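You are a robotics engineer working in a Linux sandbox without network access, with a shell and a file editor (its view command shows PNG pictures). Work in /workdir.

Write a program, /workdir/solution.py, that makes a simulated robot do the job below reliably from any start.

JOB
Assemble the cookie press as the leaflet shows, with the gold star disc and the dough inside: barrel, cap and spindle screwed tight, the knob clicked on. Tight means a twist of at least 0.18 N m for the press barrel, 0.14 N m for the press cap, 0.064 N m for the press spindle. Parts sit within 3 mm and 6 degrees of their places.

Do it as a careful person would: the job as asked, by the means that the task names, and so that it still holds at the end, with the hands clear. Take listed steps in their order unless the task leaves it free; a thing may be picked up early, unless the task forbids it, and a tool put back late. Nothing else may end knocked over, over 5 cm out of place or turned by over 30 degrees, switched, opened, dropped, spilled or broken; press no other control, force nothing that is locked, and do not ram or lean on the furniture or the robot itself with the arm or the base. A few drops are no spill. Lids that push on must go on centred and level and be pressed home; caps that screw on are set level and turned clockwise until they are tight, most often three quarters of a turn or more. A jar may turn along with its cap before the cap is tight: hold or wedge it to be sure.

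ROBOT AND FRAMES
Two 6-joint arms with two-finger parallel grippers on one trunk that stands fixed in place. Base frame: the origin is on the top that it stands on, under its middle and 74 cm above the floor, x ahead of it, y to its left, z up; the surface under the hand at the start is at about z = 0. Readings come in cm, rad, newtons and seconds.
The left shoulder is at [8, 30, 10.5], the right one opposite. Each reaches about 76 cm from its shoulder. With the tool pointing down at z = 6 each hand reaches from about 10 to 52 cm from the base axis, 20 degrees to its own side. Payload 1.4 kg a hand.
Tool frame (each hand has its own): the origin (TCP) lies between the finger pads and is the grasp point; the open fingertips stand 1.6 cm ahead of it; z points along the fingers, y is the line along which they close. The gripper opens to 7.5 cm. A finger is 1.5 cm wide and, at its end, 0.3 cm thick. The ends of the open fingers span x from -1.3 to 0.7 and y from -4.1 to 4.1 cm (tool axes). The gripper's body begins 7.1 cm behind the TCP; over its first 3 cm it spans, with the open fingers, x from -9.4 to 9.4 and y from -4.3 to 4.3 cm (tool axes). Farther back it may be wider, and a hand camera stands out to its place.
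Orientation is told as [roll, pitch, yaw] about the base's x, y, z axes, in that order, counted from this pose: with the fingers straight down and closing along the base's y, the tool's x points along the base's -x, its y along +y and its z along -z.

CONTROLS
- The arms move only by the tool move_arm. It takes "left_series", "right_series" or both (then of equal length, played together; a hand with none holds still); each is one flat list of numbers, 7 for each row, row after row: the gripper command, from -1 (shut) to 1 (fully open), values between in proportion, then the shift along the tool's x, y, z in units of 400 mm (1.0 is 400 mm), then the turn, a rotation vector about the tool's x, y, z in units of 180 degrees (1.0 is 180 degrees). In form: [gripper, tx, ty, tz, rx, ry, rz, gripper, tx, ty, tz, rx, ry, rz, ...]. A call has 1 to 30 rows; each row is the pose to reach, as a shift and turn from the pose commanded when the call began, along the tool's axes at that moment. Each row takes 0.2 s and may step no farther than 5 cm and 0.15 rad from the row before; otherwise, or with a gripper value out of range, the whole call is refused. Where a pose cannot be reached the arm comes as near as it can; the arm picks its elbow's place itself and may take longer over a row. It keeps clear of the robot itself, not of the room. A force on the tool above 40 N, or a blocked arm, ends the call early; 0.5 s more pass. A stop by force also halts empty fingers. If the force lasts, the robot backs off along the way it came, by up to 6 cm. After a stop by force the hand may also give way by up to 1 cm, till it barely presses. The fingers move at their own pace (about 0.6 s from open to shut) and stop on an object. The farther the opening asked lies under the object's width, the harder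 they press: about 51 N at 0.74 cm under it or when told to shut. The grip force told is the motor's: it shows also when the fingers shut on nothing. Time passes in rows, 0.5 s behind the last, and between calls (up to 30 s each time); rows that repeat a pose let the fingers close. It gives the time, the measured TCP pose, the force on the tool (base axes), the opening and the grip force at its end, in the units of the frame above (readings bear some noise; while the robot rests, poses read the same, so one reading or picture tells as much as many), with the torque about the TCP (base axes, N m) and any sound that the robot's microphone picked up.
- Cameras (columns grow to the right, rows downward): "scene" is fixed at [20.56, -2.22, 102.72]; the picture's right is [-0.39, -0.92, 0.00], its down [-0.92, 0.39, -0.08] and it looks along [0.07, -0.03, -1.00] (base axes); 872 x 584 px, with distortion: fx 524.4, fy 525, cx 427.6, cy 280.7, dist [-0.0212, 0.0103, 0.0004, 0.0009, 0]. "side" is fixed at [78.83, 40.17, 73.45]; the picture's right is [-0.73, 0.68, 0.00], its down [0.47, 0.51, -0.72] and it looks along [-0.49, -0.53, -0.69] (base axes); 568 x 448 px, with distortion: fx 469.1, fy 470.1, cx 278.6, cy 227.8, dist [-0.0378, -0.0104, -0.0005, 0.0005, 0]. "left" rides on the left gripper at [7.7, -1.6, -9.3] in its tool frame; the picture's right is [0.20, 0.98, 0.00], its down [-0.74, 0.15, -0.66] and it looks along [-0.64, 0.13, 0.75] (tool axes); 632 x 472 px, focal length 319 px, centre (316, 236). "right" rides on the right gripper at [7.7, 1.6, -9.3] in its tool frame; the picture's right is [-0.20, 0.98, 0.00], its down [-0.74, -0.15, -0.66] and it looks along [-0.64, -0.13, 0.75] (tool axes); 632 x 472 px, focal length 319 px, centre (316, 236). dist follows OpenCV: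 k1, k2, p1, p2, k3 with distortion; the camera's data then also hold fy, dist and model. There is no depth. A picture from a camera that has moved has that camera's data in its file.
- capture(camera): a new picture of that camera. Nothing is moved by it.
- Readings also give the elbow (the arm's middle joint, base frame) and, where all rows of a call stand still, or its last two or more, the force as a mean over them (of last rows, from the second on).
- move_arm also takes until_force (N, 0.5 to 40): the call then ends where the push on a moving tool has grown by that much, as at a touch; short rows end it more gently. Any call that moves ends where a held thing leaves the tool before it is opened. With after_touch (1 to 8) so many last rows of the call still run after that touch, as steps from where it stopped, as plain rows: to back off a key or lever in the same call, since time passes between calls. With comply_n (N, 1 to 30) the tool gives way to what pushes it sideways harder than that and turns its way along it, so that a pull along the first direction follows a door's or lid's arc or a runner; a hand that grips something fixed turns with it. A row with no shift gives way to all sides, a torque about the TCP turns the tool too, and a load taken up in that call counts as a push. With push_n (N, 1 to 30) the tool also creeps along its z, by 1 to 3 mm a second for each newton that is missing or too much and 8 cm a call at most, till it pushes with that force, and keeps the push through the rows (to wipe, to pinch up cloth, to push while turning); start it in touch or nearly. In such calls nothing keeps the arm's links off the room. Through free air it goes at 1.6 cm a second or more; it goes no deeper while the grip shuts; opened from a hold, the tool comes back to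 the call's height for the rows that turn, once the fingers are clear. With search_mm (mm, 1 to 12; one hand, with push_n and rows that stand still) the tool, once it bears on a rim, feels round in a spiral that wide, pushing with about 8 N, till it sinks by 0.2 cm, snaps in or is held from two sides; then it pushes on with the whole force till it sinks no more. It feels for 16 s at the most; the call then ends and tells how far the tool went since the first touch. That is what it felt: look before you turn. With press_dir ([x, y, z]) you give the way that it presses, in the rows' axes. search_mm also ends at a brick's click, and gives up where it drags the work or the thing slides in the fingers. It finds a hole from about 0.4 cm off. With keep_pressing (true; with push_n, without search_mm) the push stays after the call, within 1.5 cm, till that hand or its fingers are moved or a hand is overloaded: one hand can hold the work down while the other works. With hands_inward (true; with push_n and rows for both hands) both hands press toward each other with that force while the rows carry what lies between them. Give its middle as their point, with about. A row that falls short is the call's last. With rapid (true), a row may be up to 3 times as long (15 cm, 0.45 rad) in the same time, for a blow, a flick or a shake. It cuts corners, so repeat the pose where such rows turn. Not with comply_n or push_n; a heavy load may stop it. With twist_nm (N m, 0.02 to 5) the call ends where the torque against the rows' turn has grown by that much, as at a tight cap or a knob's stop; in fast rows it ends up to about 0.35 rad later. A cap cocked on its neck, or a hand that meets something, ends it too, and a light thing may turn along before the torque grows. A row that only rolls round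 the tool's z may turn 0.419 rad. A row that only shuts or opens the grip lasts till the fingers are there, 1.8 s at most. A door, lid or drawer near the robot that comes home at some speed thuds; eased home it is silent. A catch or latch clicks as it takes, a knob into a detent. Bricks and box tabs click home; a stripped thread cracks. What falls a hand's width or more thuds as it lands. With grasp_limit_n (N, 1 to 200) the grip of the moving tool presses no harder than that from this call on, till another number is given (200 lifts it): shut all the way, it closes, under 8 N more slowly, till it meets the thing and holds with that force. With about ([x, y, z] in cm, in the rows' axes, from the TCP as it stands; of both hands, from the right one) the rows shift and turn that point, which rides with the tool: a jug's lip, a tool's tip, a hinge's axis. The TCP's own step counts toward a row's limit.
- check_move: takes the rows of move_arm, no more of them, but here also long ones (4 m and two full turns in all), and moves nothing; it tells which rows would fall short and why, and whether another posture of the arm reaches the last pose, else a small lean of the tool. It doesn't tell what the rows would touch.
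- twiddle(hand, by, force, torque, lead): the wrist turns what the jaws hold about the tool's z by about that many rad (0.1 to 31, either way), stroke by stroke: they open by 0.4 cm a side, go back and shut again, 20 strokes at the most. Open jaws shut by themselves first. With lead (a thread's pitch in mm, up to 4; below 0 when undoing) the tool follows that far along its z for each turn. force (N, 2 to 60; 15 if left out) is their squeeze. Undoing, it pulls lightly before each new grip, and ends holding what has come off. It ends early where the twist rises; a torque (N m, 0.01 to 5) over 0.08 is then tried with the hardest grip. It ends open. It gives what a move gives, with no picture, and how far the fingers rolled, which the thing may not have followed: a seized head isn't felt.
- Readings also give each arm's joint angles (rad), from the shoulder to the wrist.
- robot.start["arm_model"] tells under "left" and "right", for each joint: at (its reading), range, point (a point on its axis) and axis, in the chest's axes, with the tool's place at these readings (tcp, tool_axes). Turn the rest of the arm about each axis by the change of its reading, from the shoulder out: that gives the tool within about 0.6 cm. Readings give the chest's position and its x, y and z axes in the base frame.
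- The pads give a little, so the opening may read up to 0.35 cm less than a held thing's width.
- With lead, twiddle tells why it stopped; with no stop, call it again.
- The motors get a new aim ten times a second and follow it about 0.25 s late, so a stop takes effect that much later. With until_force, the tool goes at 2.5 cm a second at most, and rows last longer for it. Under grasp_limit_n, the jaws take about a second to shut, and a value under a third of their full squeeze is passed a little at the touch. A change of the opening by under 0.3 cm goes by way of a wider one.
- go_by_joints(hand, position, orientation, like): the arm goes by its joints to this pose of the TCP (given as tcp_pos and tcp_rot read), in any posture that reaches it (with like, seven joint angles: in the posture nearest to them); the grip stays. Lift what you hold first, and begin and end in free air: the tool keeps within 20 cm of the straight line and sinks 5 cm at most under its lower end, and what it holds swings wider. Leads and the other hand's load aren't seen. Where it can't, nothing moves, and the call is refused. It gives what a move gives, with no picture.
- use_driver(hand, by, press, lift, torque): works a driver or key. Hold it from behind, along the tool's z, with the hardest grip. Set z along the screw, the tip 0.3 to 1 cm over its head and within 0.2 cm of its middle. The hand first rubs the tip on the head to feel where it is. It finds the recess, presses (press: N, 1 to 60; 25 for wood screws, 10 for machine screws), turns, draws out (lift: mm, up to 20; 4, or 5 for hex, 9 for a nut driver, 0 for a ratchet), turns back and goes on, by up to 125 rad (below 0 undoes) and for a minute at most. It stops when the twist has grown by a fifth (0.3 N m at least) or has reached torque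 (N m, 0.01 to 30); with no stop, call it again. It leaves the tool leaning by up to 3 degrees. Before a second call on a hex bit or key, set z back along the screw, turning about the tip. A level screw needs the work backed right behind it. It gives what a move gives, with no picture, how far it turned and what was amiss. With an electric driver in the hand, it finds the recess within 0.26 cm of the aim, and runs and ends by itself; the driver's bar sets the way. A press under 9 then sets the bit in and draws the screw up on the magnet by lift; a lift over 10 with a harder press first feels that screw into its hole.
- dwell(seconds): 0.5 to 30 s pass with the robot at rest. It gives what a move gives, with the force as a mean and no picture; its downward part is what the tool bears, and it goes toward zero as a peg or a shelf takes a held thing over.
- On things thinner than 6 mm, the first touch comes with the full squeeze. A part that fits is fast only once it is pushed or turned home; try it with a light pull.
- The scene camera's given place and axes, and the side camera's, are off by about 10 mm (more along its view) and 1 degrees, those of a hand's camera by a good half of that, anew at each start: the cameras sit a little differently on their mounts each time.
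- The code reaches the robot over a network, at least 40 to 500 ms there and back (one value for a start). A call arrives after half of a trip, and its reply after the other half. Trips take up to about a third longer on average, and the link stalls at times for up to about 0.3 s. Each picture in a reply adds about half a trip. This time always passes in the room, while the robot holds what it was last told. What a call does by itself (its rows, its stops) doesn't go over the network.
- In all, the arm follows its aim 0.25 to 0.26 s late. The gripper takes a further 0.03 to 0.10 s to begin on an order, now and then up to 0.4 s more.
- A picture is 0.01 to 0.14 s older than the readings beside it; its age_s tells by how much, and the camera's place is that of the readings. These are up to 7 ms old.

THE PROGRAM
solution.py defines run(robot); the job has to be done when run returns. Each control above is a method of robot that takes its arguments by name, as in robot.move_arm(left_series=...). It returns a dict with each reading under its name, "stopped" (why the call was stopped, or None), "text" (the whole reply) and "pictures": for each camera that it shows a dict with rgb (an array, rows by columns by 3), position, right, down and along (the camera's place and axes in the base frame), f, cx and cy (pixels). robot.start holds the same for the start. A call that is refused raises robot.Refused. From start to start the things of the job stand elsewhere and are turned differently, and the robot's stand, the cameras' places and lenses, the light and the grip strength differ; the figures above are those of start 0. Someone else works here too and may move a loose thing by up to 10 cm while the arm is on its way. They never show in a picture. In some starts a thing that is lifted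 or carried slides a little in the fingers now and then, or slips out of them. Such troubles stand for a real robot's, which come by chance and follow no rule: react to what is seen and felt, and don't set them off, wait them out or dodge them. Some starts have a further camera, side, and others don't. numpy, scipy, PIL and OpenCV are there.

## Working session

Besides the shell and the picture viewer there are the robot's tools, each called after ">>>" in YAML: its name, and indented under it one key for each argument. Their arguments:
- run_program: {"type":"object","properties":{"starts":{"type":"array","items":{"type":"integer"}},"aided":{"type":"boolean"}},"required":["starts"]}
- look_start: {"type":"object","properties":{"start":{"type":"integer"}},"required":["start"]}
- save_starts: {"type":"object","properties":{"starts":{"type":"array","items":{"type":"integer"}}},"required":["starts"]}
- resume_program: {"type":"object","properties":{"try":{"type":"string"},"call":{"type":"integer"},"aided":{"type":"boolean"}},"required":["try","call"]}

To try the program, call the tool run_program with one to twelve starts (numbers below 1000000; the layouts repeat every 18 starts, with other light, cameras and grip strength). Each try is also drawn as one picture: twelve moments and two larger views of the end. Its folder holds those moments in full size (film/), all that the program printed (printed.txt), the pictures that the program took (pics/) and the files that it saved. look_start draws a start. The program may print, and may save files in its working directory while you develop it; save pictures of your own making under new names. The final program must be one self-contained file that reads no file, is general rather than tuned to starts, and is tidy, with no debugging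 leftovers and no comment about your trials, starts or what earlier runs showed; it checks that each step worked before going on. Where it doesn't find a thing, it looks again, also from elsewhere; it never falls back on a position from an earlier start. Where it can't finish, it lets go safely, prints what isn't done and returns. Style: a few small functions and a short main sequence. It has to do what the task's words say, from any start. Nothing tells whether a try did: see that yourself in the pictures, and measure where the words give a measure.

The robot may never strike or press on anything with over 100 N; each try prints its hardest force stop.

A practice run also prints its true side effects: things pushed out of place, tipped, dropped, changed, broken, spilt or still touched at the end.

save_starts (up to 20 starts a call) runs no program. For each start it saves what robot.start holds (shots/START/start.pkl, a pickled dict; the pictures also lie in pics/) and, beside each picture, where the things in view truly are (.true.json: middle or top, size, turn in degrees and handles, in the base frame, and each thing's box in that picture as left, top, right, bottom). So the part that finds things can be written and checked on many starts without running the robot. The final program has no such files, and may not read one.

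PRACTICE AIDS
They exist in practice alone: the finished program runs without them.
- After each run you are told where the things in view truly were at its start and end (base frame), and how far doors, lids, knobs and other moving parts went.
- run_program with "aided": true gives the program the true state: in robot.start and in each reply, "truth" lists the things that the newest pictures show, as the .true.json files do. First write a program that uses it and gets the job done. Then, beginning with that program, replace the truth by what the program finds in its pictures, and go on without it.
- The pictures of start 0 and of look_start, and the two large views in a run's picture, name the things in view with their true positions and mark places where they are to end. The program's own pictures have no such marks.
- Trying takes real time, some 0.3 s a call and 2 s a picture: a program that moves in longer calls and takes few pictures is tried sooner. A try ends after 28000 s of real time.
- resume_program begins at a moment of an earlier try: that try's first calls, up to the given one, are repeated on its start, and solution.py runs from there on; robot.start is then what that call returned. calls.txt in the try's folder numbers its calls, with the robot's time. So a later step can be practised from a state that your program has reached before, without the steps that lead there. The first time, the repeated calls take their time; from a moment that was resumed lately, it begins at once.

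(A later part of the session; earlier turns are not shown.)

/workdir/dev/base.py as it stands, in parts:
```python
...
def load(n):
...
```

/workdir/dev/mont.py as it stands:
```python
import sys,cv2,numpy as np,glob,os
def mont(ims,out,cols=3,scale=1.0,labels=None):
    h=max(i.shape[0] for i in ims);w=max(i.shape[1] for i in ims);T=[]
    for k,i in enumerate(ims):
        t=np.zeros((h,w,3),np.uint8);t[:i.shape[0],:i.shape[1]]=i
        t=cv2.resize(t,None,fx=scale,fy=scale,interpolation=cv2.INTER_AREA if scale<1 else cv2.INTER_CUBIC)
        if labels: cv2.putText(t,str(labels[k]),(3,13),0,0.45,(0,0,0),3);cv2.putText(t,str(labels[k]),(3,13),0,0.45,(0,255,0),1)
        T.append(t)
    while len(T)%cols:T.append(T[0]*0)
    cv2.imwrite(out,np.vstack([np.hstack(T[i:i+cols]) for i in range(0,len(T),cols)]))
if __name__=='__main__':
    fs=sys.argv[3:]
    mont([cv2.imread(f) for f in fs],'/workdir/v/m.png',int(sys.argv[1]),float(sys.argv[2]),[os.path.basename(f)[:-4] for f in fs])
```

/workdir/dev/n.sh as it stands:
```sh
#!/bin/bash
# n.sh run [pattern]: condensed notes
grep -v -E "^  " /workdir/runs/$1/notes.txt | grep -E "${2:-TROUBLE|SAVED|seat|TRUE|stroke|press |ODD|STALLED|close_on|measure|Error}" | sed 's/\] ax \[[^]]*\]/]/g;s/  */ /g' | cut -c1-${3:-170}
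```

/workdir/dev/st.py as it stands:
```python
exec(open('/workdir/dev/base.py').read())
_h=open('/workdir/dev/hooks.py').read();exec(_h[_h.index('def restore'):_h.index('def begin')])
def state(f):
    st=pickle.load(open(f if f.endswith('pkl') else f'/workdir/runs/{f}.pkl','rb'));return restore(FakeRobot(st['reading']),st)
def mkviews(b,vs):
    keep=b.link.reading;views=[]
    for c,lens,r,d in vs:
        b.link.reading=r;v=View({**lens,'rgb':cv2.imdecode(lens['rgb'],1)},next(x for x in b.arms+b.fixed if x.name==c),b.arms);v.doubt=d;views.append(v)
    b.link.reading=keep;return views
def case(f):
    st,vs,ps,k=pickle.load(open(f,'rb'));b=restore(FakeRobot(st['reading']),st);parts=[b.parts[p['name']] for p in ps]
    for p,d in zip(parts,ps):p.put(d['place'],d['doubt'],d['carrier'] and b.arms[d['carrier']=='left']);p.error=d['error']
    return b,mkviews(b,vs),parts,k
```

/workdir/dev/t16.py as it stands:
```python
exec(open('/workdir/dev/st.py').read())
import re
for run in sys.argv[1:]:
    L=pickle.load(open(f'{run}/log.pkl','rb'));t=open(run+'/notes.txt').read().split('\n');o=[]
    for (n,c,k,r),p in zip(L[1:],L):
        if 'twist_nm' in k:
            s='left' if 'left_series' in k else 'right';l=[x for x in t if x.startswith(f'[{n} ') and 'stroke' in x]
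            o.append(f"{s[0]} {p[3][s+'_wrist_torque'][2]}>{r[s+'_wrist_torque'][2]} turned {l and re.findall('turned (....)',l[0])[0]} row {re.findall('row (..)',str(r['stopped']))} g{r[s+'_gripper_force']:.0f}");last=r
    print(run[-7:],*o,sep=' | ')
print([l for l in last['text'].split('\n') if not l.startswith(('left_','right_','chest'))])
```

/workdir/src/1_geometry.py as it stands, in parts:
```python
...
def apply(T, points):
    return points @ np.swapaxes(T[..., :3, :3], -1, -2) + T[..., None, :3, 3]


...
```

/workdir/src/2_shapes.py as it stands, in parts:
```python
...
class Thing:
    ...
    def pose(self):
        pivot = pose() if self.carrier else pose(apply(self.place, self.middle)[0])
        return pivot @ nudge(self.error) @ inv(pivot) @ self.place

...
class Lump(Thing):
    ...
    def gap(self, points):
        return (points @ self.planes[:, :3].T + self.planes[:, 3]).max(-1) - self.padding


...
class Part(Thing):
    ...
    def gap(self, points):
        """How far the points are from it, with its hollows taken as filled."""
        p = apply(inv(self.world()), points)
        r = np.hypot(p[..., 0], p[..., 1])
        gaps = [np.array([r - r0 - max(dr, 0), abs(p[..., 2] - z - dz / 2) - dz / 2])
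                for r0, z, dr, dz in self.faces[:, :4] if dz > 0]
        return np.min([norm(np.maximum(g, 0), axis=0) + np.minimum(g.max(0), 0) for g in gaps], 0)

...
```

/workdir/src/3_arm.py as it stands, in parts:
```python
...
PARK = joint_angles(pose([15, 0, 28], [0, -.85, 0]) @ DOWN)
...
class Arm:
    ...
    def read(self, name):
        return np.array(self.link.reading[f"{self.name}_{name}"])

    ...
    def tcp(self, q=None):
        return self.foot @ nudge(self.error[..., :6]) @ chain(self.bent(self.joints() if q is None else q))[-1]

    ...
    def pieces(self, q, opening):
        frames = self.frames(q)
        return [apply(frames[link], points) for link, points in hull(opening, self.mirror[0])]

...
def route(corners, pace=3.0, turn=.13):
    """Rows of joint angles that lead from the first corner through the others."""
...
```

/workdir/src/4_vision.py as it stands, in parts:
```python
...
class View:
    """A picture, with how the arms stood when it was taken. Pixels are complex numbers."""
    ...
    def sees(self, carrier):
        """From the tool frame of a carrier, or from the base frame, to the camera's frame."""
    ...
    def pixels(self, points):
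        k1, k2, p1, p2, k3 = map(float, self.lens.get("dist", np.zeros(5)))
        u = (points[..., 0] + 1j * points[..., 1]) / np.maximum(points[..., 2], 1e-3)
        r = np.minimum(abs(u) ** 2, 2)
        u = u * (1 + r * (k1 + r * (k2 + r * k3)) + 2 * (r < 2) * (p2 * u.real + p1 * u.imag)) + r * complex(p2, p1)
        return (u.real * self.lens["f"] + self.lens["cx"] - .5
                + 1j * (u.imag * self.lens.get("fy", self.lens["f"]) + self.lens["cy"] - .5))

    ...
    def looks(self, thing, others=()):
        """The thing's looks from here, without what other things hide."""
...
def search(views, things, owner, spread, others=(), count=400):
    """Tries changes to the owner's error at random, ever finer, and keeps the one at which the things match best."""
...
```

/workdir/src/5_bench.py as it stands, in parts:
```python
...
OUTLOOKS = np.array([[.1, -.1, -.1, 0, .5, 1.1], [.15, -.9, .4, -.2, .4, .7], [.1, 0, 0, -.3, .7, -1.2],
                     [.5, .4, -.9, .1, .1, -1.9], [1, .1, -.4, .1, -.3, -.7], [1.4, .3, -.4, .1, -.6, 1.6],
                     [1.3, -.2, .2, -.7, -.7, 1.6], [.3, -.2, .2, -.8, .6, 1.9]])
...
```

View /workdir/v/m.png

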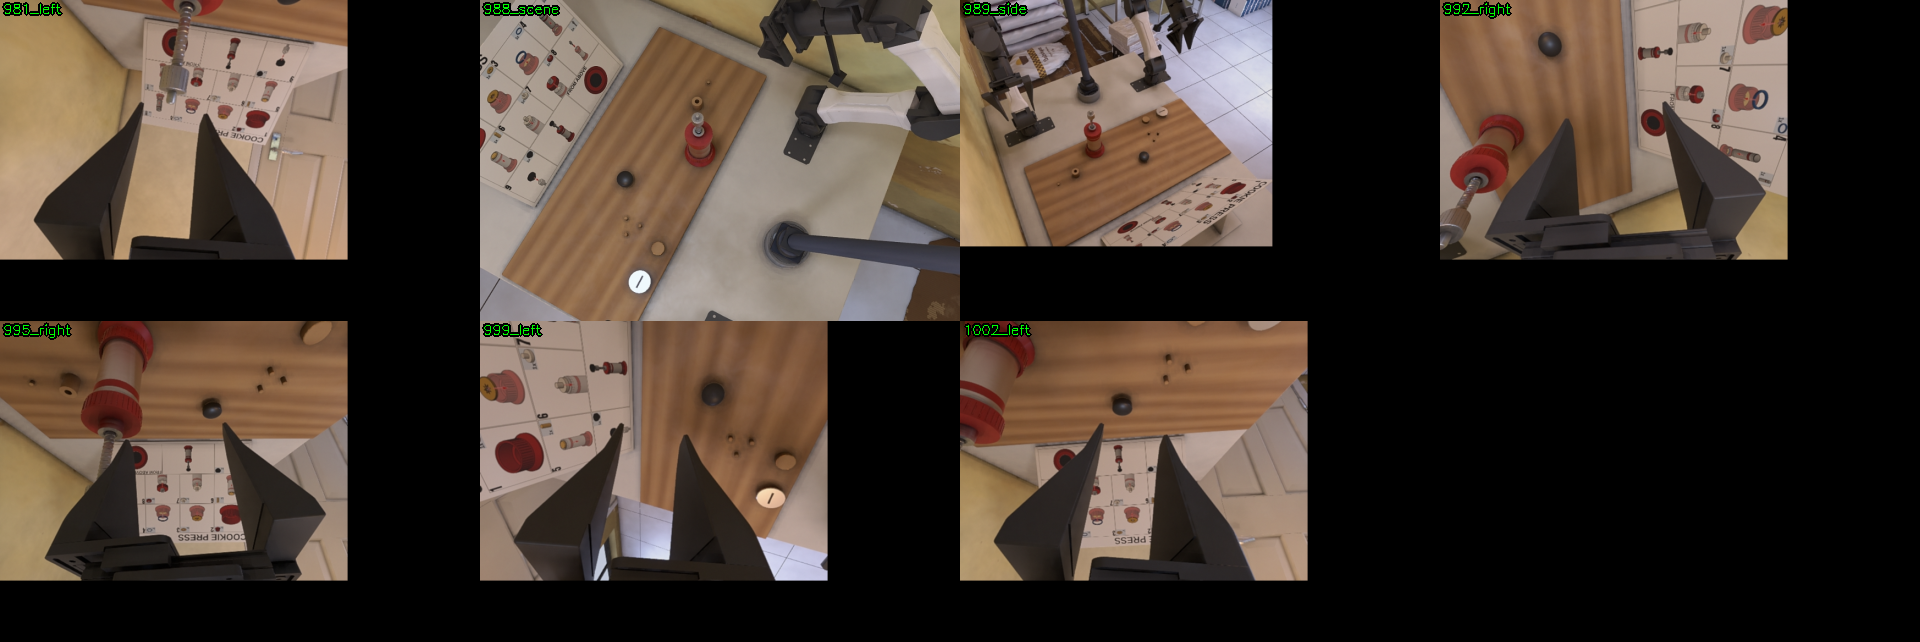

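```bash
cd /workdir && cat > dev/t20.py <<'E'
exec(open('/workdir/dev/st.py').read())
import json
b=state('/workdir/runs/040_start19/state_spindle2.pkl')
L={n:(c,k,r) for n,c,k,r in pickle.load(open('/workdir/runs/040_start19/log.pkl','rb'))}
p=b.parts['foot'];out=[]
for n,f,a in (986,'995_right',0),(993,'1002_left',1),(1001,'1010_left',1):
    b.link.reading=L[n][2];lens=json.load(open(f'runs/040_start19/pics/{f}.json'));im=cv2.imread(f'runs/040_start19/pics/{f}.png');lens['rgb']=im[...,::-1]
    v=View(lens,b.arms[a],b.arms);U=v.pixels(apply(v.sees(None)@p.pose(),v.looks(p)[0]))
    for u in U:cv2.circle(im,(round(u.real),round(u.imag)),1,(0,255,0),-1)
    out.append(im)
cv2.imwrite('v/m.png',np.hstack(out))
for n in range(981,1004):
    if n in L:print(n,L[n][0],L[n][2]['clock'],{k:v for k,v in L[n][2].items() if not k.startswith(('left','right','chest','text','truth','clock')) and v})
a=b.arms[0];aim=OUTLOOKS[4]
for x in route([aim,PARK]):print(a.tcp(x)[:3,3],np.array([p.gap(pc).min() for pc in a.pieces(x,7.5)]).round(1))
E
python3 dev/t20.py; python3 - <<'E'
import pickle
for n,c,k,r in pickle.load(open('/workdir/runs/040_start19/log.pkl','rb')):
    if 975<=n<=1012:
        t=[(x['name'],x['centre'],x['tilt']) for x in r.get('truth',[]) if 'foot' in x['name'] or 'cap' in x['name']]
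        if t:print(n,t)
E
```

```text
982 move_arm 1808.1 {}
983 dwell 1809.2 {}
985 move_arm 1813.2 {}
986 dwell 1814.2 {}
988 move_arm 1818.1 {}
989 move_arm 1821.9 {}
990 dwell 1823.0 {}
992 move_arm 1827.0 {}
993 dwell 1828.0 {}
995 move_arm 1831.6 {}
996 dwell 1835.8 {}
997 dwell 1836.9 {}
998 move_arm 1838.1 {}
999 move_arm 1841.2 {}
1000 move_arm 1844.0 {}
1001 dwell 1845.1 {}
1003 dwell 1847.8 {}
[25.52 -6.85 21.6 ] [12.6 10.3  6.5 -0.6  6.6 -0.1  4.9  8.5 10.8 18.1 20.9]
[26.31 -9.37 22.82] [12.1 10.5  3.8  1.3  4.1  2.   5.9  9.3 12.1 19.6 21.4]
[ 26.81 -11.91  23.92] [12.4 11.5  1.2  3.9  2.5  4.6  6.8 10.3 13.8 21.4 21.9]
[ 27.02 -14.4   24.91] [13.  12.5  0.2  6.5  2.4  7.3  7.8 11.2 15.4 23.1 22. ]
[ 26.97 -16.83  25.78] [14.  13.9  1.8  8.9  3.7  9.9  8.9 12.7 16.7 24.4 21.7]
[ 26.67 -19.15  26.53] [15.3 15.5  4.2 11.3  5.8 12.3 10.1 14.3 18.2 25.8 21.5]
[ 26.14 -21.34  27.17] [16.9 17.3  6.4 13.6  7.8 14.6 11.7 16.1 19.8 27.2 21.3]
[ 25.42 -23.37  27.71] [18.4 19.   8.6 15.8  9.8 16.8 13.3 17.9 21.4 28.7 21.1]
[ 24.54 -25.22  28.14] [20.  20.7 10.6 17.8 11.7 18.8 14.9 19.6 22.9 30.  21. ]
[ 23.52 -26.88  28.47] [21.5 22.2 12.5 19.7 13.5 20.7 16.4 21.2 24.2 31.2 21. ]
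[ 22.4  -28.34  28.71] [22.9 23.5 14.2 21.5 15.1 22.5 17.7 22.6 25.4 32.3 21. ]
[ 21.21 -29.6   28.87] [24.2 24.8 15.8 23.1 16.6 24.  19.  23.8 26.4 33.1 21. ]
975 [('press foot ring', [27.6, -11.0, 2.9], 0), ('press cap', [27.6, -11.0, 14.5], 0)]
976 [('press foot ring', [27.6, -11.0, 2.9], 0), ('press cap', [27.6, -11.0, 14.5], 0)]
977 [('press foot ring', [27.6, -11.0, 2.9], 0), ('press cap', [27.6, -11.0, 14.5], 0)]
978 [('press foot ring', [27.6, -11.0, 2.9], 0), ('press cap', [27.6, -11.0, 14.5], 0)]
979 [('press foot ring', [27.6, -11.0, 2.9], 0), ('press cap', [27.6, -11.0, 14.5], 0)]
982 [('press foot ring', [27.6, -11.0, 2.9], 0), ('press cap', [27.6, -11.0, 14.5], 0)]
983 [('press foot ring', [27.6, -11.0, 2.9], 0), ('press cap', [27.6, -11.0, 14.5], 0)]
985 [('press foot ring', [27.6, -11.0, 2.9], 0), ('press cap', [27.6, -11.0, 14.5], 0)]
986 [('press foot ring', [27.6, -11.0, 2.9], 0), ('press cap', [27.6, -11.0, 14.5], 0)]
988 [('press foot ring', [16.4, -26.7, 3.7], 88), ('press cap', [25.6, -33.8, 4.1], 88)]
989 [('press foot ring', [16.4, -26.7, 3.7], 88), ('press cap', [25.6, -33.8, 4.1], 88)]
990 [('press foot ring', [16.4, -26.7, 3.7], 88), ('press cap', [25.6, -33.8, 4.1], 88)]
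992 [('press foot ring', [16.4, -26.7, 3.7], 88), ('press cap', [25.6, -33.8, 4.1], 88)]
993 [('press foot ring', [16.4, -26.7, 3.7], 88), ('press cap', [25.6, -33.8, 4.1], 88)]
995 [('press foot ring', [16.4, -26.7, 3.7], 88), ('press cap', [25.6, -33.8, 4.1], 88)]
996 [('press foot ring', [16.4, -26.7, 3.7], 88), ('press cap', [25.6, -33.8, 4.1], 88)]
997 [('press foot ring', [16.4, -26.7, 3.7], 88), ('press cap', [25.6, -33.8, 4.1], 88)]
998 [('press foot ring', [16.4, -26.7, 3.7], 88), ('press cap', [25.6, -33.8, 4.1], 88)]
999 [('press foot ring', [16.4, -26.7, 3.7], 88), ('press cap', [25.6, -33.8, 4.1], 88)]
1000 [('press foot ring', [16.4, -26.7, 3.7], 88), ('press cap', [25.6, -33.8, 4.1], 88)]
1001 [('press foot ring', [16.4, -26.7, 3.7], 88), ('press cap', [25.6, -33.8, 4.1], 88)]
1003 [('press foot ring', [16.4, -26.7, 3.7], 88), ('press cap', [25.6, -33.8, 4.1], 88)]
1004 [('press foot ring', [16.4, -26.7, 3.7], 88), ('press cap', [25.6, -33.8, 4.1], 88)]
1005 [('press foot ring', [16.4, -26.7, 3.7], 88), ('press cap', [25.6, -33.8, 4.1], 88)]
1006 [('press foot ring', [16.4, -26.7, 3.7], 88), ('press cap', [25.6, -33.8, 4.1], 88)]
1007 [('press foot ring', [16.4, -26.7, 3.7], 88), ('press cap', [25.6, -33.8, 4.1], 88)]
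1008 [('press foot ring', [16.4, -26.7, 3.7], 88), ('press cap', [25.6, -33.8, 4.1], 88)]
1011 [('press foot ring', [16.4, -26.7, 3.7], 88), ('press cap', [25.6, -33.8, 4.1], 88)]
1012 [('press foot ring', [16.4, -26.7, 3.7], 88), ('press cap', [25.6, -33.8, 4.1], 88)]
```

View /workdir/v/m.png

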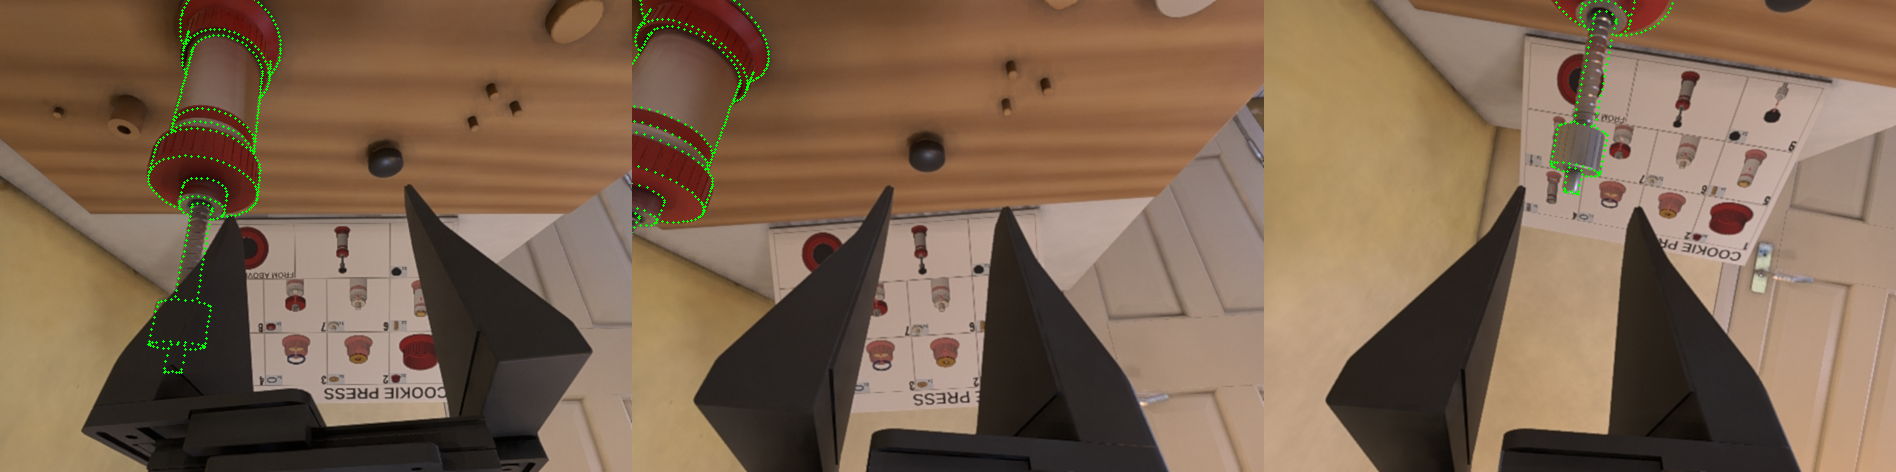

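```bash
cd /workdir && for r in 30 33 31; do echo == $r; dev/n.sh 040_start$r "TROUBLE|seat|TRUE|ODD|close_on|measure|seek|refit" 200 | grep -B$([ $r = 31 ] && echo 30 || echo 7) -A9 -E "TROUBLE (spindle|disc I)" | grep -v "seek.* 0\.[0-4]"; done
```

```text
== 30
[768 2260s] refit 0.64 spindle [ 0.09 0.01 -0.08] foot [-0.06 0.01 0.05]
[768 2260s] measure [ 0.12 14.93 0.02]
[769 2262s] TRUE foot [18.4, -6.1, 1.7] t0 y-134; spindle [18.4, -6.2, 19.0] t4 y-153;
[770 2264s] ODD {'heard': 'thud'}
[780 2278s] refit 1.12 foot [ 0.1 -0.2 0.02]
[780 2278s] seat spindle [ 0.02 14.72 0. ] [-0.05 -0.04 0.13]
[781 2281s] TRUE foot [18.4, -6.1, 1.7] t0 y-134; spindle [20.0, 15.6, 1.0] t83 y-174;
[781 2281s] TROUBLE spindle I don't see the spindle in the press
[787 2286s] refit 0.24 spindle [-0.63 1.05 -0.01]
[802 2319s] close_on spindle left 2.33 lean 50.00 h 6.50 [19.78 16.17 1.02]
[806 2324s] refit 1.07 spindle [ 0.03 0.13 -0.01]
[812 2330s] refit 0.88 spindle [-0.09 0.02 0.13]
[819 2344s] refit 0.78 spindle [ 0.29 -0.03 -0.31] foot [-0.19 -0.07 0.04]
[819 2344s] measure [ 1.25 15.73 0.05]
[820 2346s] TRUE foot [18.4, -6.1, 1.7] t0 y-134; spindle [18.3, -5.1, 19.9] t3 y58;
[827 2366s] refit 0.65 spindle [-0.02 0.05 0.05] foot [-0.17 0.25 0.04]
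== 33
[77 554s] refit 0.90 foot [ 0.02 -0.02 -0.02]
[80 567s] refit 1.07 foot [-0.01 0. 0.01]
[86 583s] refit 1.12 foot [ 0.06 -0.04 0.04]
[94 598s] close_on disc left 1.02 lean -0.00 h 0.17 [30.95 13.6 2.84]
[98 605s] refit 0.91 disc [-0.1 0.04 -0.07]
[104 619s] refit 0.45 disc [-0.25 0.07 0.18]
[111 651s] refit 0.14 disc [ 0.26 -0.02 -0.29] foot [ 0.12 -0.07 -0. ]
[111 651s] TROUBLE disc I don't see the disc at the press
[121 686s] refit -0.15 foot [0.02 0.03 0. ]
[128 717s] seek foot 1.13 [17.97 8.13 1.71] [-0. -0. 1.]
[134 736s] refit 0.59 disc [-0.04 -0.01 0.07] foot [-0.18 0.05 0.02]
[134 736s] measure [0.37 5.06 0.02]
[135 738s] TRUE foot [17.6, 7.8, 1.7] t0 y139; disc [17.9, 7.8, 5.3] t2 y-104;
[142 764s] refit 0.55 disc [-0.1 -0.02 0.06] foot [0.1 0.09 0. ]
[142 764s] measure [0.05 3.77 0. ]
[143 766s] TRUE foot [17.6, 7.8, 1.7] t0 y139; disc [17.5, 7.6, 4.0] t2 y-104;
[152 783s] refit 0.98 foot [ 0.12 -0.06 0.01]
== 31
[843 2350s] refit 0.66 spindle [-0.1 -0.02 0.06] foot [ 0.11 -0.04 0.02]
[843 2350s] measure [ 0.16 15.07 0.02]
[844 2354s] TRUE foot [28.7, 3.8, 2.9] t0 y27; spindle [28.8, 3.8, 20.1] t0 y-165;
[851 2378s] refit 0.72 spindle [-0.01 0. 0. ] foot [ 0.12 -0.11 0.05]
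[851 2378s] measure [ 0.18 15.09 0.01]
[852 2381s] TRUE foot [28.7, 3.7, 3.0] t1 y28; spindle [28.9, 3.7, 20.2] t1 y-165;
[859 2406s] refit 0.70 spindle [ 0.01 0.01 -0.04] foot [ 0.08 -0.12 0.05]
[859 2406s] measure [ 0.2 15.13 0.02]
[860 2409s] TRUE foot [28.7, 3.6, 3.0] t1 y28; spindle [28.9, 3.6, 20.2] t1 y-165;
[867 2436s] refit 0.67 spindle [ 0. 0. -0.04] foot [-0. -0.09 0.03]
[867 2436s] measure [ 0.03 15.19 0.01]
[868 2439s] TRUE foot [28.9, 3.5, 3.0] t1 y26; spindle [29.1, 3.4, 20.2] t1 y-165;
[873 2450s] refit 0.68 spindle [-0. 0.01 -0.06] foot [-0.06 -0.01 0.02]
[873 2450s] measure [ 0.02 15.18 0.01]
[874 2455s] TRUE foot [28.9, 3.6, 2.9] t1 y26; spindle [29.0, 3.4, 20.2] t1 y-165;
[882 2489s] refit 0.74 spindle [-0.01 0. 0.02] foot [ 0.14 -0.12 0.04]
[882 2489s] measure [ 0.25 15.14 0.01]
[883 2493s] TRUE foot [28.8, 3.4, 3.0] t1 y26; spindle [29.0, 3.2, 20.2] t1 y-165;
[890 2528s] refit 0.64 spindle [ 0. 0. -0.02] foot [ 0.13 -0.13 0.04]
[890 2528s] measure [ 0.11 15.11 0.01]
[891 2533s] TRUE foot [29.0, 3.2, 2.9] t1 y26; spindle [29.2, 3.2, 20.2] t1 y-165;
[896 2548s] refit 0.68 spindle [-0. 0.02 -0.03] foot [-0.05 -0.02 0.02]
[896 2548s] measure [ 0.07 15.15 0.01]
[897 2551s] TRUE foot [29.0, 3.2, 2.9] t1 y26; spindle [29.2, 3.1, 20.1] t1 y-165;
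[905 2585s] refit 0.70 spindle [-0. -0.02 0.01] foot [ 0. -0.1 0.02]
[905 2585s] measure [ 0.03 15.17 0. ]
[906 2590s] TRUE foot [29.1, 3.0, 2.9] t0 y26; spindle [29.2, 3.0, 20.1] t1 y-165;
[911 2605s] refit 0.70 spindle [-0.01 0.02 -0.05] foot [0.02 0.02 0.02]
[911 2605s] measure [ 0.09 15.18 0. ]
[912 2609s] TRUE foot [29.1, 3.1, 2.9] t0 y25; spindle [29.2, 3.0, 20.1] t0 y-165;
[913 2613s] TROUBLE spindle the spindle does not go in
[928 2651s] refit 0.63 spindle [ 0.23 0.02 -0.18] foot [-0.16 -0.28 0.09]
[928 2652s] measure [ 0.72 17.37 0.04]
[929 2655s] TRUE foot [29.1, 2.9, 2.9] t0 y25; spindle [29.8, 2.8, 22.7] t2 y-167;
[936 2675s] refit 0.63 spindle [ 0.01 0.02 -0.06] foot [ 0.03 -0.12 0.06]
[936 2675s] measure [ 0.08 15.37 0. ]
[937 2679s] TRUE foot [29.1, 2.9, 2.9] t0 y25; spindle [29.1, 2.9, 20.6] t1 y-165;
[943 2701s] refit 0.62 spindle [-0.03 -0.01 0.03] foot [-0.02 0.02 0.18]
[943 2701s] measure [ 0.05 15.15 0. ]
[944 2706s] TRUE foot [29.1, 2.9, 2.9] t0 y25; spindle [29.1, 2.9, 20.5] t1 y-165;
```

```bash
cd /workdir && cat dev/sum.py | head -40; python3 dev/sum.py runs/040_* | cut -c1-260; python3 dev/t16.py runs/040_* | cut -c1-200 | head -40
```

```text
import re,sys
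for run in sys.argv[1:]:
    out=[];t=open(run+'/notes.txt').read()
    for name,body in re.findall(r'SAVED (\w+)\n(.*?)(?=SAVED|\Z)',t,re.S):
        s='';m=len(re.findall(r'\] measure',body))
        if m:s+=f' m{m}'
        for c in re.findall(r'cocked (\S+)',body):s+=f' c{float(c):.0f}'
        for c in re.findall(r'seat \w+ \[.*?\] \[(.*?)\]',body):s+=f' s{max(map(float,c.split())):.2f}'
        if name.endswith('down'):s+=' T'+','.join(re.findall(r'stroke (\S+)',body))
        if 'snap' in body:s+=' snap'+re.findall(r'\] press (\d+)',body)[-1]
        if 'TROUBLE' in body:s+=' !!'
        if s:out.append(name[:3]+s)
    print(run[-11:],' |'.join(out).replace('0.','.'))
040_start19 dis m3 s1.32 |sea m3 s1.13 |bar m4 s1.00 |bar s1.01 |bar T.08,.10,-.01 |dou m3 s.50 |pis m5 s.93 |cap !! |cap !! |cap !! |cap !! |cap m4 s1.26 |cap s1.26 |cap T.07,.25,.01 |spi m3 s1.15 |spi !! |spi !! |spi !! |spi !! |spi !! |spi !! |spi !!
040_start27 dis m4 s1.55 |sea m3 s1.13 |bar m6 s1.04 |bar s1.29 |bar T.08,.02,.01 |dou m5 s.62 |pis m12 s.72 |cap m3 s1.28 |cap s1.41 |cap T.04,.15,.02 |spi m5 s.93 |spi s1.01 |spi T.06,.00 |kno m5 s1.42 snap7
040_start29 dis m3 s1.45 |sea m2 s1.00 |bar m5 s1.17 |bar s1.20 |bar T.07,.04,-.06 |dou m5 s.58 |pis m3 s.75 |cap m3 s1.23 |cap s1.27 |cap T.06,.29,-.05 |spi m6 s.87 |spi s1.06 |spi T.04,.13,-.00 |kno m4 s1.47 snap7
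040_start30 dis m4 s1.57 |sea m2 s1.17 |bar m4 s1.29 |bar s1.37 |bar T.02,.03,.01 |dou m3 s.58 |pis m7 s.79 |cap m4 s1.34 |cap s1.44 |cap T.05,.29,-.03 |spi m5 s.13 !! |spi m6 s1.03 |spi s1.19 |spi T.01,.13,-.02 |kno m4 s1.53 snap7
040_start31 dis !! |dis m3 s1.60 |sea m2 s1.24 |bar m4 s1.16 |bar s1.07 |bar T.09,.08,.03 |dou m4 s.62 |pis !! |pis m3 s1.07 |cap m3 s1.34 |cap s1.25 |cap T.09,.21,-.05 |spi m11 !! |spi m4 s.99 |spi s.97 |spi T.06,.18,-.02 |kno m4 s1.44 snap7
040_start32 dis m2 s1.72 |sea m3 s1.17 |bar m3 s1.20 |bar s1.16 |bar T.05,.07,-.03 |dou m5 s.61 |pis m4 s.96 |cap m4 s1.03 |cap s1.22 |cap T.09,.14,.02 |spi m5 s1.12 |spi s1.09 |spi T.07,-.01 |kno m5 s1.42 snap7
040_start33 dis !! |dis m2 s1.33 |sea m2 s.90 |bar m5 s1.16 |bar s1.17 |bar T.05,.08,-.01 |dou m3 s.66 |pis m6 s.83 |cap m5 s1.20 |cap s1.16 |cap T-.00,.17,-.09 |spi m3 s1.02 |spi s1.05 |spi T.01,.09,.00 |kno m4 s1.44 snap7
040_start34 dis m2 s1.60 |sea m3 s.99 |bar m3 s1.29 |bar s1.22 |bar T.05,.06,-.03 |dou m3 s.33 |pis m3 s.51 |cap m3 s1.29 |cap s1.25 |cap T.01,.18,-.03 |spi m8 s1.11 |spi s1.01 |spi T.05,.14,-.07 |kno m4 s1.44 snap7
start19 | r -0.04>0.08 turned [] row [] g60 | r 0.08>0.03 turned [] row [] g60 | r 0.03>0.04 turned 1.00 row [] g60 | r -0.02>0.05 turned [] row [] g60 | r 0.05>0.06 turned [] row [] g60 | r 0.06>0.09
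start27 | r -0.03>0.02 turned [] row [] g57 | r 0.02>0.02 turned [] row [] g57 | r 0.02>0.07 turned 1.01 row [] g57 | r -0.02>0.07 turned [] row [] g57 | r 0.07>0.08 turned [] row [] g57 | r 0.08>0.04
start29 | r 0.0>0.1 turned [] row [] g52 | r 0.1>0.05 turned [] row [] g52 | r 0.05>0.08 turned 1.01 row [] g52 | r -0.02>0.08 turned [] row [] g52 | r 0.08>0.09 turned [] row [] g52 | r 0.09>0.01 tur
start30 | r 0.0>0.05 turned [] row [] g56 | r 0.05>0.06 turned [] row [] g56 | r 0.06>0.06 turned 1.01 row [] g57 | r -0.03>0.02 turned [] row [] g57 | r 0.02>0.02 turned [] row [] g57 | r 0.02>0.02 t
start31 | r 0.0>0.06 turned [] row [] g51 | r 0.06>0.07 turned [] row [] g51 | r 0.07>0.05 turned 1.01 row [] g51 | r -0.03>0.08 turned [] row [] g51 | r 0.08>0.05 turned [] row [] g51 | r 0.05>0.08 t
start32 | r 0.03>0.05 turned [] row [] g53 | r 0.05>-0.01 turned [] row [] g53 | r -0.01>0.08 turned 1.01 row [] g53 | r 0.0>0.08 turned [] row [] g54 | r 0.08>0.09 turned [] row [] g54 | r 0.09>0.03 
start33 | l -0.01>0.03 turned [] row [] g53 | l 0.03>0.04 turned [] row [] g53 | l 0.04>0.03 turned 1.01 row [] g53 | l -0.01>0.02 turned [] row [] g53 | l 0.02>0.07 turned [] row [] g54 | l 0.07>0.07
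start34 | r -0.03>0.02 turned [] row [] g50 | r 0.02>0.0 turned [] row [] g50 | r 0.0>0.07 turned 1.01 row [] g49 | r 0.02>0.03 turned [] row [] g50 | r 0.03>0.06 turned [] row [] g50 | r 0.06>0.04 tu
['clock: 2083.8', "right joints allow a turn about the tool's z of: [3.316, -1.047]", 'head pan, tilt: [-0.157, 0.813]', 'stopped in row 4 (right hand): the torque grew by the amount asked; the comman
```

```bash
cd /workdir && python3 - <<'E'
import re,glob
for f in sorted(glob.glob('runs/040*/notes.txt'))+sorted(glob.glob('runs/036*/notes.txt')):
    t=open(f).read();o=[]
    for name in 'barrel','cap','spindle':
        m=re.search(f'SAVED {name}_on\n(.*?)SAVED {name}_down\n(.*?)(?=SAVED|\\Z)',t,re.S)
        if not m:continue
        rd=sum(map(float,re.findall(r'turned (\S+)',m[1])));s=re.findall(r'stroke (\S+).*turned (\S+)',m[2])
        # true total turn
        pre=t[:m.start()];ys=[float(re.findall(name+r' \[[^]]*\] t\d+ y(-?\d+)',pre)[-1])]+list(map(float,re.findall(name+r' \[[^]]*\] t\d+ y(-?\d+)',m[0])))
        o.append(f"{name[:3]} {rd:.1f}+"+'+'.join(b for a,b in s)+f"={rd+sum(float(b) for a,b in s):.1f} true{sum((a-b+30)%360-30 for a,b in zip(ys,ys[1:])):.0f}")
    print(f[5:16],' | '.join(o))
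E
dev/n.sh 040_start30 "TROUBLE|seat|TRUE|ODD|close_on|measure|refit|SAVED" 200 | awk '/SAVED spindle0/{p=1} /TROUBLE/{if(p)exit} p'; python3 dev/mont.py 4 .8 $(ls runs/040_start30/fit_07{5,6}*spindle* | tail -4) $(ls runs/040_start31/fit_08[234]*spindle* | tail -4)
```

```text
040_start19 bar 16.8+1.00+1.00+0.47=19.3 true1094 | cap 16.8+1.01+0.99+0.10=18.9 true1080
040_start27 bar 8.7+1.01+1.02+0.42=11.1 true1096 | cap 16.8+1.02+1.02+0.25=19.1 true1093 | spi 23.1+1.02+0.97=25.1 true1440
040_start29 bar 16.8+1.01+1.00+0.61=19.4 true1100 | cap 16.8+1.00+0.98+0.14=18.9 true1083 | spi 23.0+1.03+1.02+0.07=25.1 true1439
040_start30 bar 10.0+1.01+1.00+0.50=12.6 true1099 | cap 8.7+1.01+0.98+0.13=10.8 true1084 | spi 23.1+1.02+1.00+0.01=25.1 true1440
040_start31 bar 16.8+1.01+1.01+0.58=19.4 true1105 | cap 16.8+1.00+0.99+0.25=19.0 true1090 | spi 23.1+1.01+1.00+0.06=25.1 true1442
040_start32 bar 8.7+1.01+1.00+0.59=11.3 true1101 | cap 14.2+1.01+1.00+0.42=16.6 true1104 | spi 23.0+1.01+0.84=24.9 true1440
040_start33 bar 8.7+1.01+1.01+0.57=11.2 true1103 | cap 8.7+1.02+1.01+0.06=10.7 true1087 | spi 23.1+1.02+1.02+0.14=25.2 true1444
040_start34 bar 10.0+1.01+1.01+0.58=12.6 true1097 | cap 16.8+1.01+0.99+0.11=18.9 true1085 | spi 23.0+1.02+1.01+0.03=25.0 true1440
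036_start18 bar 10.7+0.81=11.5 true1118 | cap 18.8+0.29=19.1 true1097 | spi 25.0+0.06=25.1 true1441
036_start20 bar 18.9+0.26=19.1 true1098 | cap 18.9+0.26=19.1 true1094 | spi 25.1+0.04=25.2 true1443
036_start21 bar 10.8+0.40=11.2 true1099 | cap 10.7+0.21=10.9 true1095 | spi 24.9+0.25=25.1 true1440
036_start22 bar 10.7+0.47=11.2 true1102 | cap 10.7+0.27=11.0 true1097 | spi 25.0+0.16=25.2 true1438
036_start23 bar 18.9+0.17=19.0 true1093 | cap 18.8+0.22=19.1 true1091 | spi 25.0+0.09=25.1 true1444
036_start24 bar 10.7+0.61=11.3 true1106 | cap 17.4+0.25=17.6 true1098 | spi 25.0+0.06=25.1 true1444
036_start25 bar 12.1+0.38=12.5 true1097 | cap 18.9+0.24=19.1 true1092 | spi 25.1+0.17=25.3 true1444
036_start28 bar 10.7+0.57=11.3 true1099 | cap 18.9+0.26=19.1 true1095 | spi 25.0+0.00=25.0 true1451
[726 2192s] SAVED spindle0
[726 2192s] close_on spindle right 3.90 lean 50.00 h 6.50 [ 26.47 -36.63 1.77]
[730 2196s] refit 0.99 spindle [-0.36 -0.12 -0.01]
[736 2204s] refit 0.91 spindle [-0.32 -0.15 0.19]
[743 2219s] refit 0.51 spindle [-0.01 0.04 -0.02] foot [0.03 0.17 0.05]
[743 2219s] measure [ 0.62 16.02 0.02]
[744 2220s] TRUE foot [18.4, -6.1, 1.7] t0 y-134; spindle [18.3, -6.9, 20.1] t5 y-153;
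[750 2232s] refit 0.53 spindle [-0. 0.01 -0.04] foot [ 0.01 -0.01 0.03]
[750 2232s] measure [ 0.1 15.31 0.01]
[751 2233s] TRUE foot [18.4, -6.1, 1.7] t0 y-134; spindle [18.3, -6.4, 19.4] t5 y-153;
[755 2238s] refit 0.56 spindle [ 0.09 0.02 -0.07] foot [ 0.04 -0. 0.05]
[755 2238s] measure [ 0.11 15.22 0.02]
[756 2240s] TRUE foot [18.4, -6.1, 1.7] t0 y-134; spindle [18.4, -6.2, 19.3] t5 y-153;
[762 2251s] refit 0.56 spindle [-0. 0. -0.01] foot [-0.02 0. 0.03]
[762 2251s] measure [ 0.04 15.3 0. ]
[763 2253s] TRUE foot [18.4, -6.1, 1.7] t0 y-134; spindle [18.4, -6.2, 19.4] t4 y-153;
[768 2260s] refit 0.64 spindle [ 0.09 0.01 -0.08] foot [-0.06 0.01 0.05]
[768 2260s] measure [ 0.12 14.93 0.02]
[769 2262s] TRUE foot [18.4, -6.1, 1.7] t0 y-134; spindle [18.4, -6.2, 19.0] t4 y-153;
[770 2264s] ODD {'heard': 'thud'}
[780 2278s] refit 1.12 foot [ 0.1 -0.2 0.02]
[780 2278s] seat spindle [ 0.02 14.72 0. ] [-0.05 -0.04 0.13]
[781 2281s] TRUE foot [18.4, -6.1, 1.7] t0 y-134; spindle [20.0, 15.6, 1.0] t83 y-174;
```

View /workdir/v/m.png

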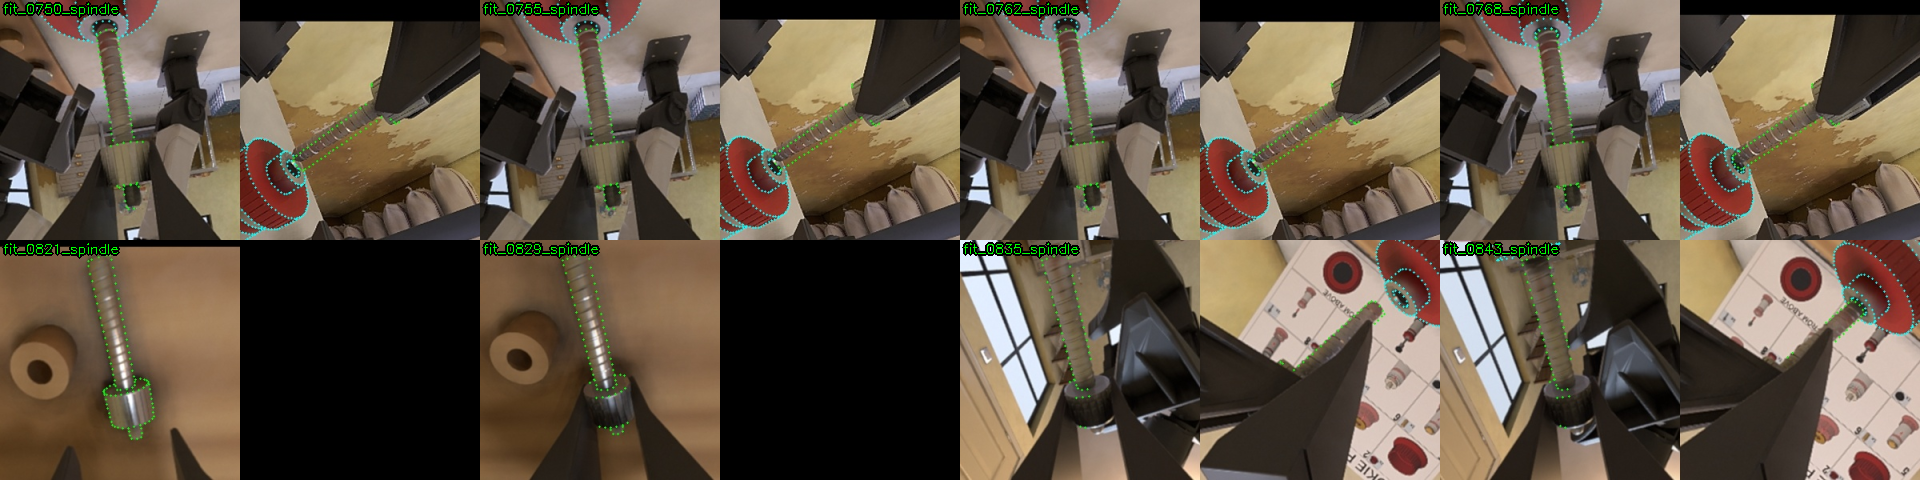

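```bash
cd /workdir && python3 - <<'E'
import re,glob
for f in sorted(glob.glob('runs/0[34]*/notes.txt')):
    t=open(f).read()
    for m in re.finditer(r'SAVED spindle\d\n(.*?)seat spindle(.*?)\n(.*?)\n',t,re.S):
        ms=re.findall(r'measure \[(.*?)\]\n.*?TRUE foot \[(.*?)\].*?spindle \[(.*?)\] t(\d+)',m[1]);g=re.findall(r'close_on spindle (\w+) \S+ lean (\S+) h (\S+)',m[1])
        o=[]
        for a,b,c,d in ms[-4:]:
            a=list(map(float,a.split()));b=eval(b);c=eval(c);o.append(f"{a[0]:.2f},{a[1]:.2f}/{c[2]-b[2]+1.7-4.25:.2f},t{a[2]*57:.0f}/{d}")
        print(f[5:16],g[-1:] and (g[-1][0][0],g[-1][1][:-3],g[-1][2][:-1]),len(ms),' '.join(o),'FELL' if 'thud' in m[1] else '')
E
```

```text
033_start27 ('l', '65', '6.5') 3 1.15,15.46/15.35,t4/3 0.06,14.64/14.65,t2/0 0.07,14.67/14.65,t2/0 
035_start19 ('l', '95', '6.5') 3 0.49,15.78/15.55,t3/3 0.02,14.80/14.65,t0/0 0.01,14.74/14.65,t0/0 
035_start19 [] 0  
035_start26 ('r', '-65', '3.8') 3 0.34,15.88/15.85,t2/3 0.07,15.32/15.25,t1/2 0.06,14.76/14.65,t1/0 
035_start31 ('r', '80', '6.5') 7 0.02,15.32/15.05,t0/0 0.05,14.95/14.65,t0/0 0.09,15.00/14.65,t1/1 0.08,14.92/14.65,t1/0 
035_start35 ('l', '35', '6.5') 4 0.99,15.81/15.75,t2/1 0.22,15.27/15.25,t1/0 0.07,15.35/15.35,t1/0 0.03,14.68/14.65,t1/0 
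036_start18 ('r', '-65', '3.8') 5 0.01,14.79/14.85,t1/0 0.20,15.32/15.25,t1/2 0.04,15.29/15.25,t1/2 0.12,14.64/14.65,t1/1 
036_start20 ('r', '80', '6.5') 3 0.68,15.97/15.85,t3/3 0.03,15.01/14.65,t1/1 0.05,14.82/14.65,t1/1 
036_start21 ('r', '80', '6.5') 3 0.71,15.71/15.55,t2/2 0.02,14.73/14.65,t1/0 0.06,14.73/14.65,t0/0 
036_start22 ('l', '95', '6.5') 3 0.25,16.10/15.95,t2/1 0.05,14.79/14.65,t1/0 0.04,14.77/14.65,t0/0 
036_start23 ('r', '65', '6.5') 6 0.22,14.79/14.65,t1/0 0.99,16.41/16.25,t2/2 0.08,15.28/15.15,t0/0 0.03,14.74/14.65,t1/0 
036_start24 ('l', '50', '6.5') 3 1.20,15.45/15.25,t2/3 0.01,14.77/14.65,t0/0 0.06,14.78/14.65,t1/0 
036_start25 ('r', '95', '6.5') 6 0.36,15.51/15.45,t1/0 0.28,15.07/14.95,t2/1 0.05,15.33/15.25,t1/2 0.02,14.76/14.65,t1/0 
036_start28 ('r', '35', '6.5') 4 0.97,15.80/15.75,t5/4 0.13,15.33/15.25,t1/1 0.07,15.30/15.25,t1/1 0.01,14.72/14.65,t0/0 
040_start19 ('l', '95', '6.5') 3 0.70,15.30/15.15,t3/3 0.04,14.77/14.65,t1/1 0.01,14.76/14.65,t0/0 
040_start27 ('l', '65', '6.5') 5 0.08,14.76/14.65,t2/1 1.42,15.47/15.75,t2/1 0.03,14.89/15.45,t2/4 0.09,14.26/14.85,t1/1 
040_start29 ('l', '35', '6.5') 6 0.11,15.22/15.15,t1/0 0.24,15.31/15.25,t1/1 0.06,15.34/15.25,t1/2 0.06,14.72/14.65,t1/0 
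040_start30 ('r', '50', '6.5') 5 0.10,15.31/15.15,t1/5 0.11,15.22/15.05,t1/5 0.04,15.30/15.15,t0/4 0.12,14.93/14.75,t1/4 FELL
040_start30 ('l', '50', '6.5') 6 0.16,15.35/15.35,t1/1 0.12,15.31/15.35,t1/1 0.10,15.31/15.25,t0/1 0.03,14.71/14.65,t1/0 
040_start31 ('r', '80', '6.5') 15 0.72,17.37/17.25,t2/2 0.08,15.37/15.15,t0/1 0.05,15.15/15.05,t0/1 0.04,14.75/14.65,t1/0 
040_start32 ('r', '35', '6.5') 5 0.10,15.33/15.25,t0/1 0.14,15.35/15.35,t0/0 0.09,15.30/15.25,t0/0 0.02,14.74/14.65,t0/0 
040_start33 ('r', '-65', '6.5') 3 0.91,15.93/15.85,t5/2 0.04,14.72/14.65,t1/0 0.06,14.67/14.65,t1/0 
040_start34 ('r', '95', '6.5') 8 0.26,14.89/14.85,t2/2 1.20,16.13/16.05,t2/2 0.10,15.36/15.25,t1/2 0.03,14.74/14.65,t0/0 
```

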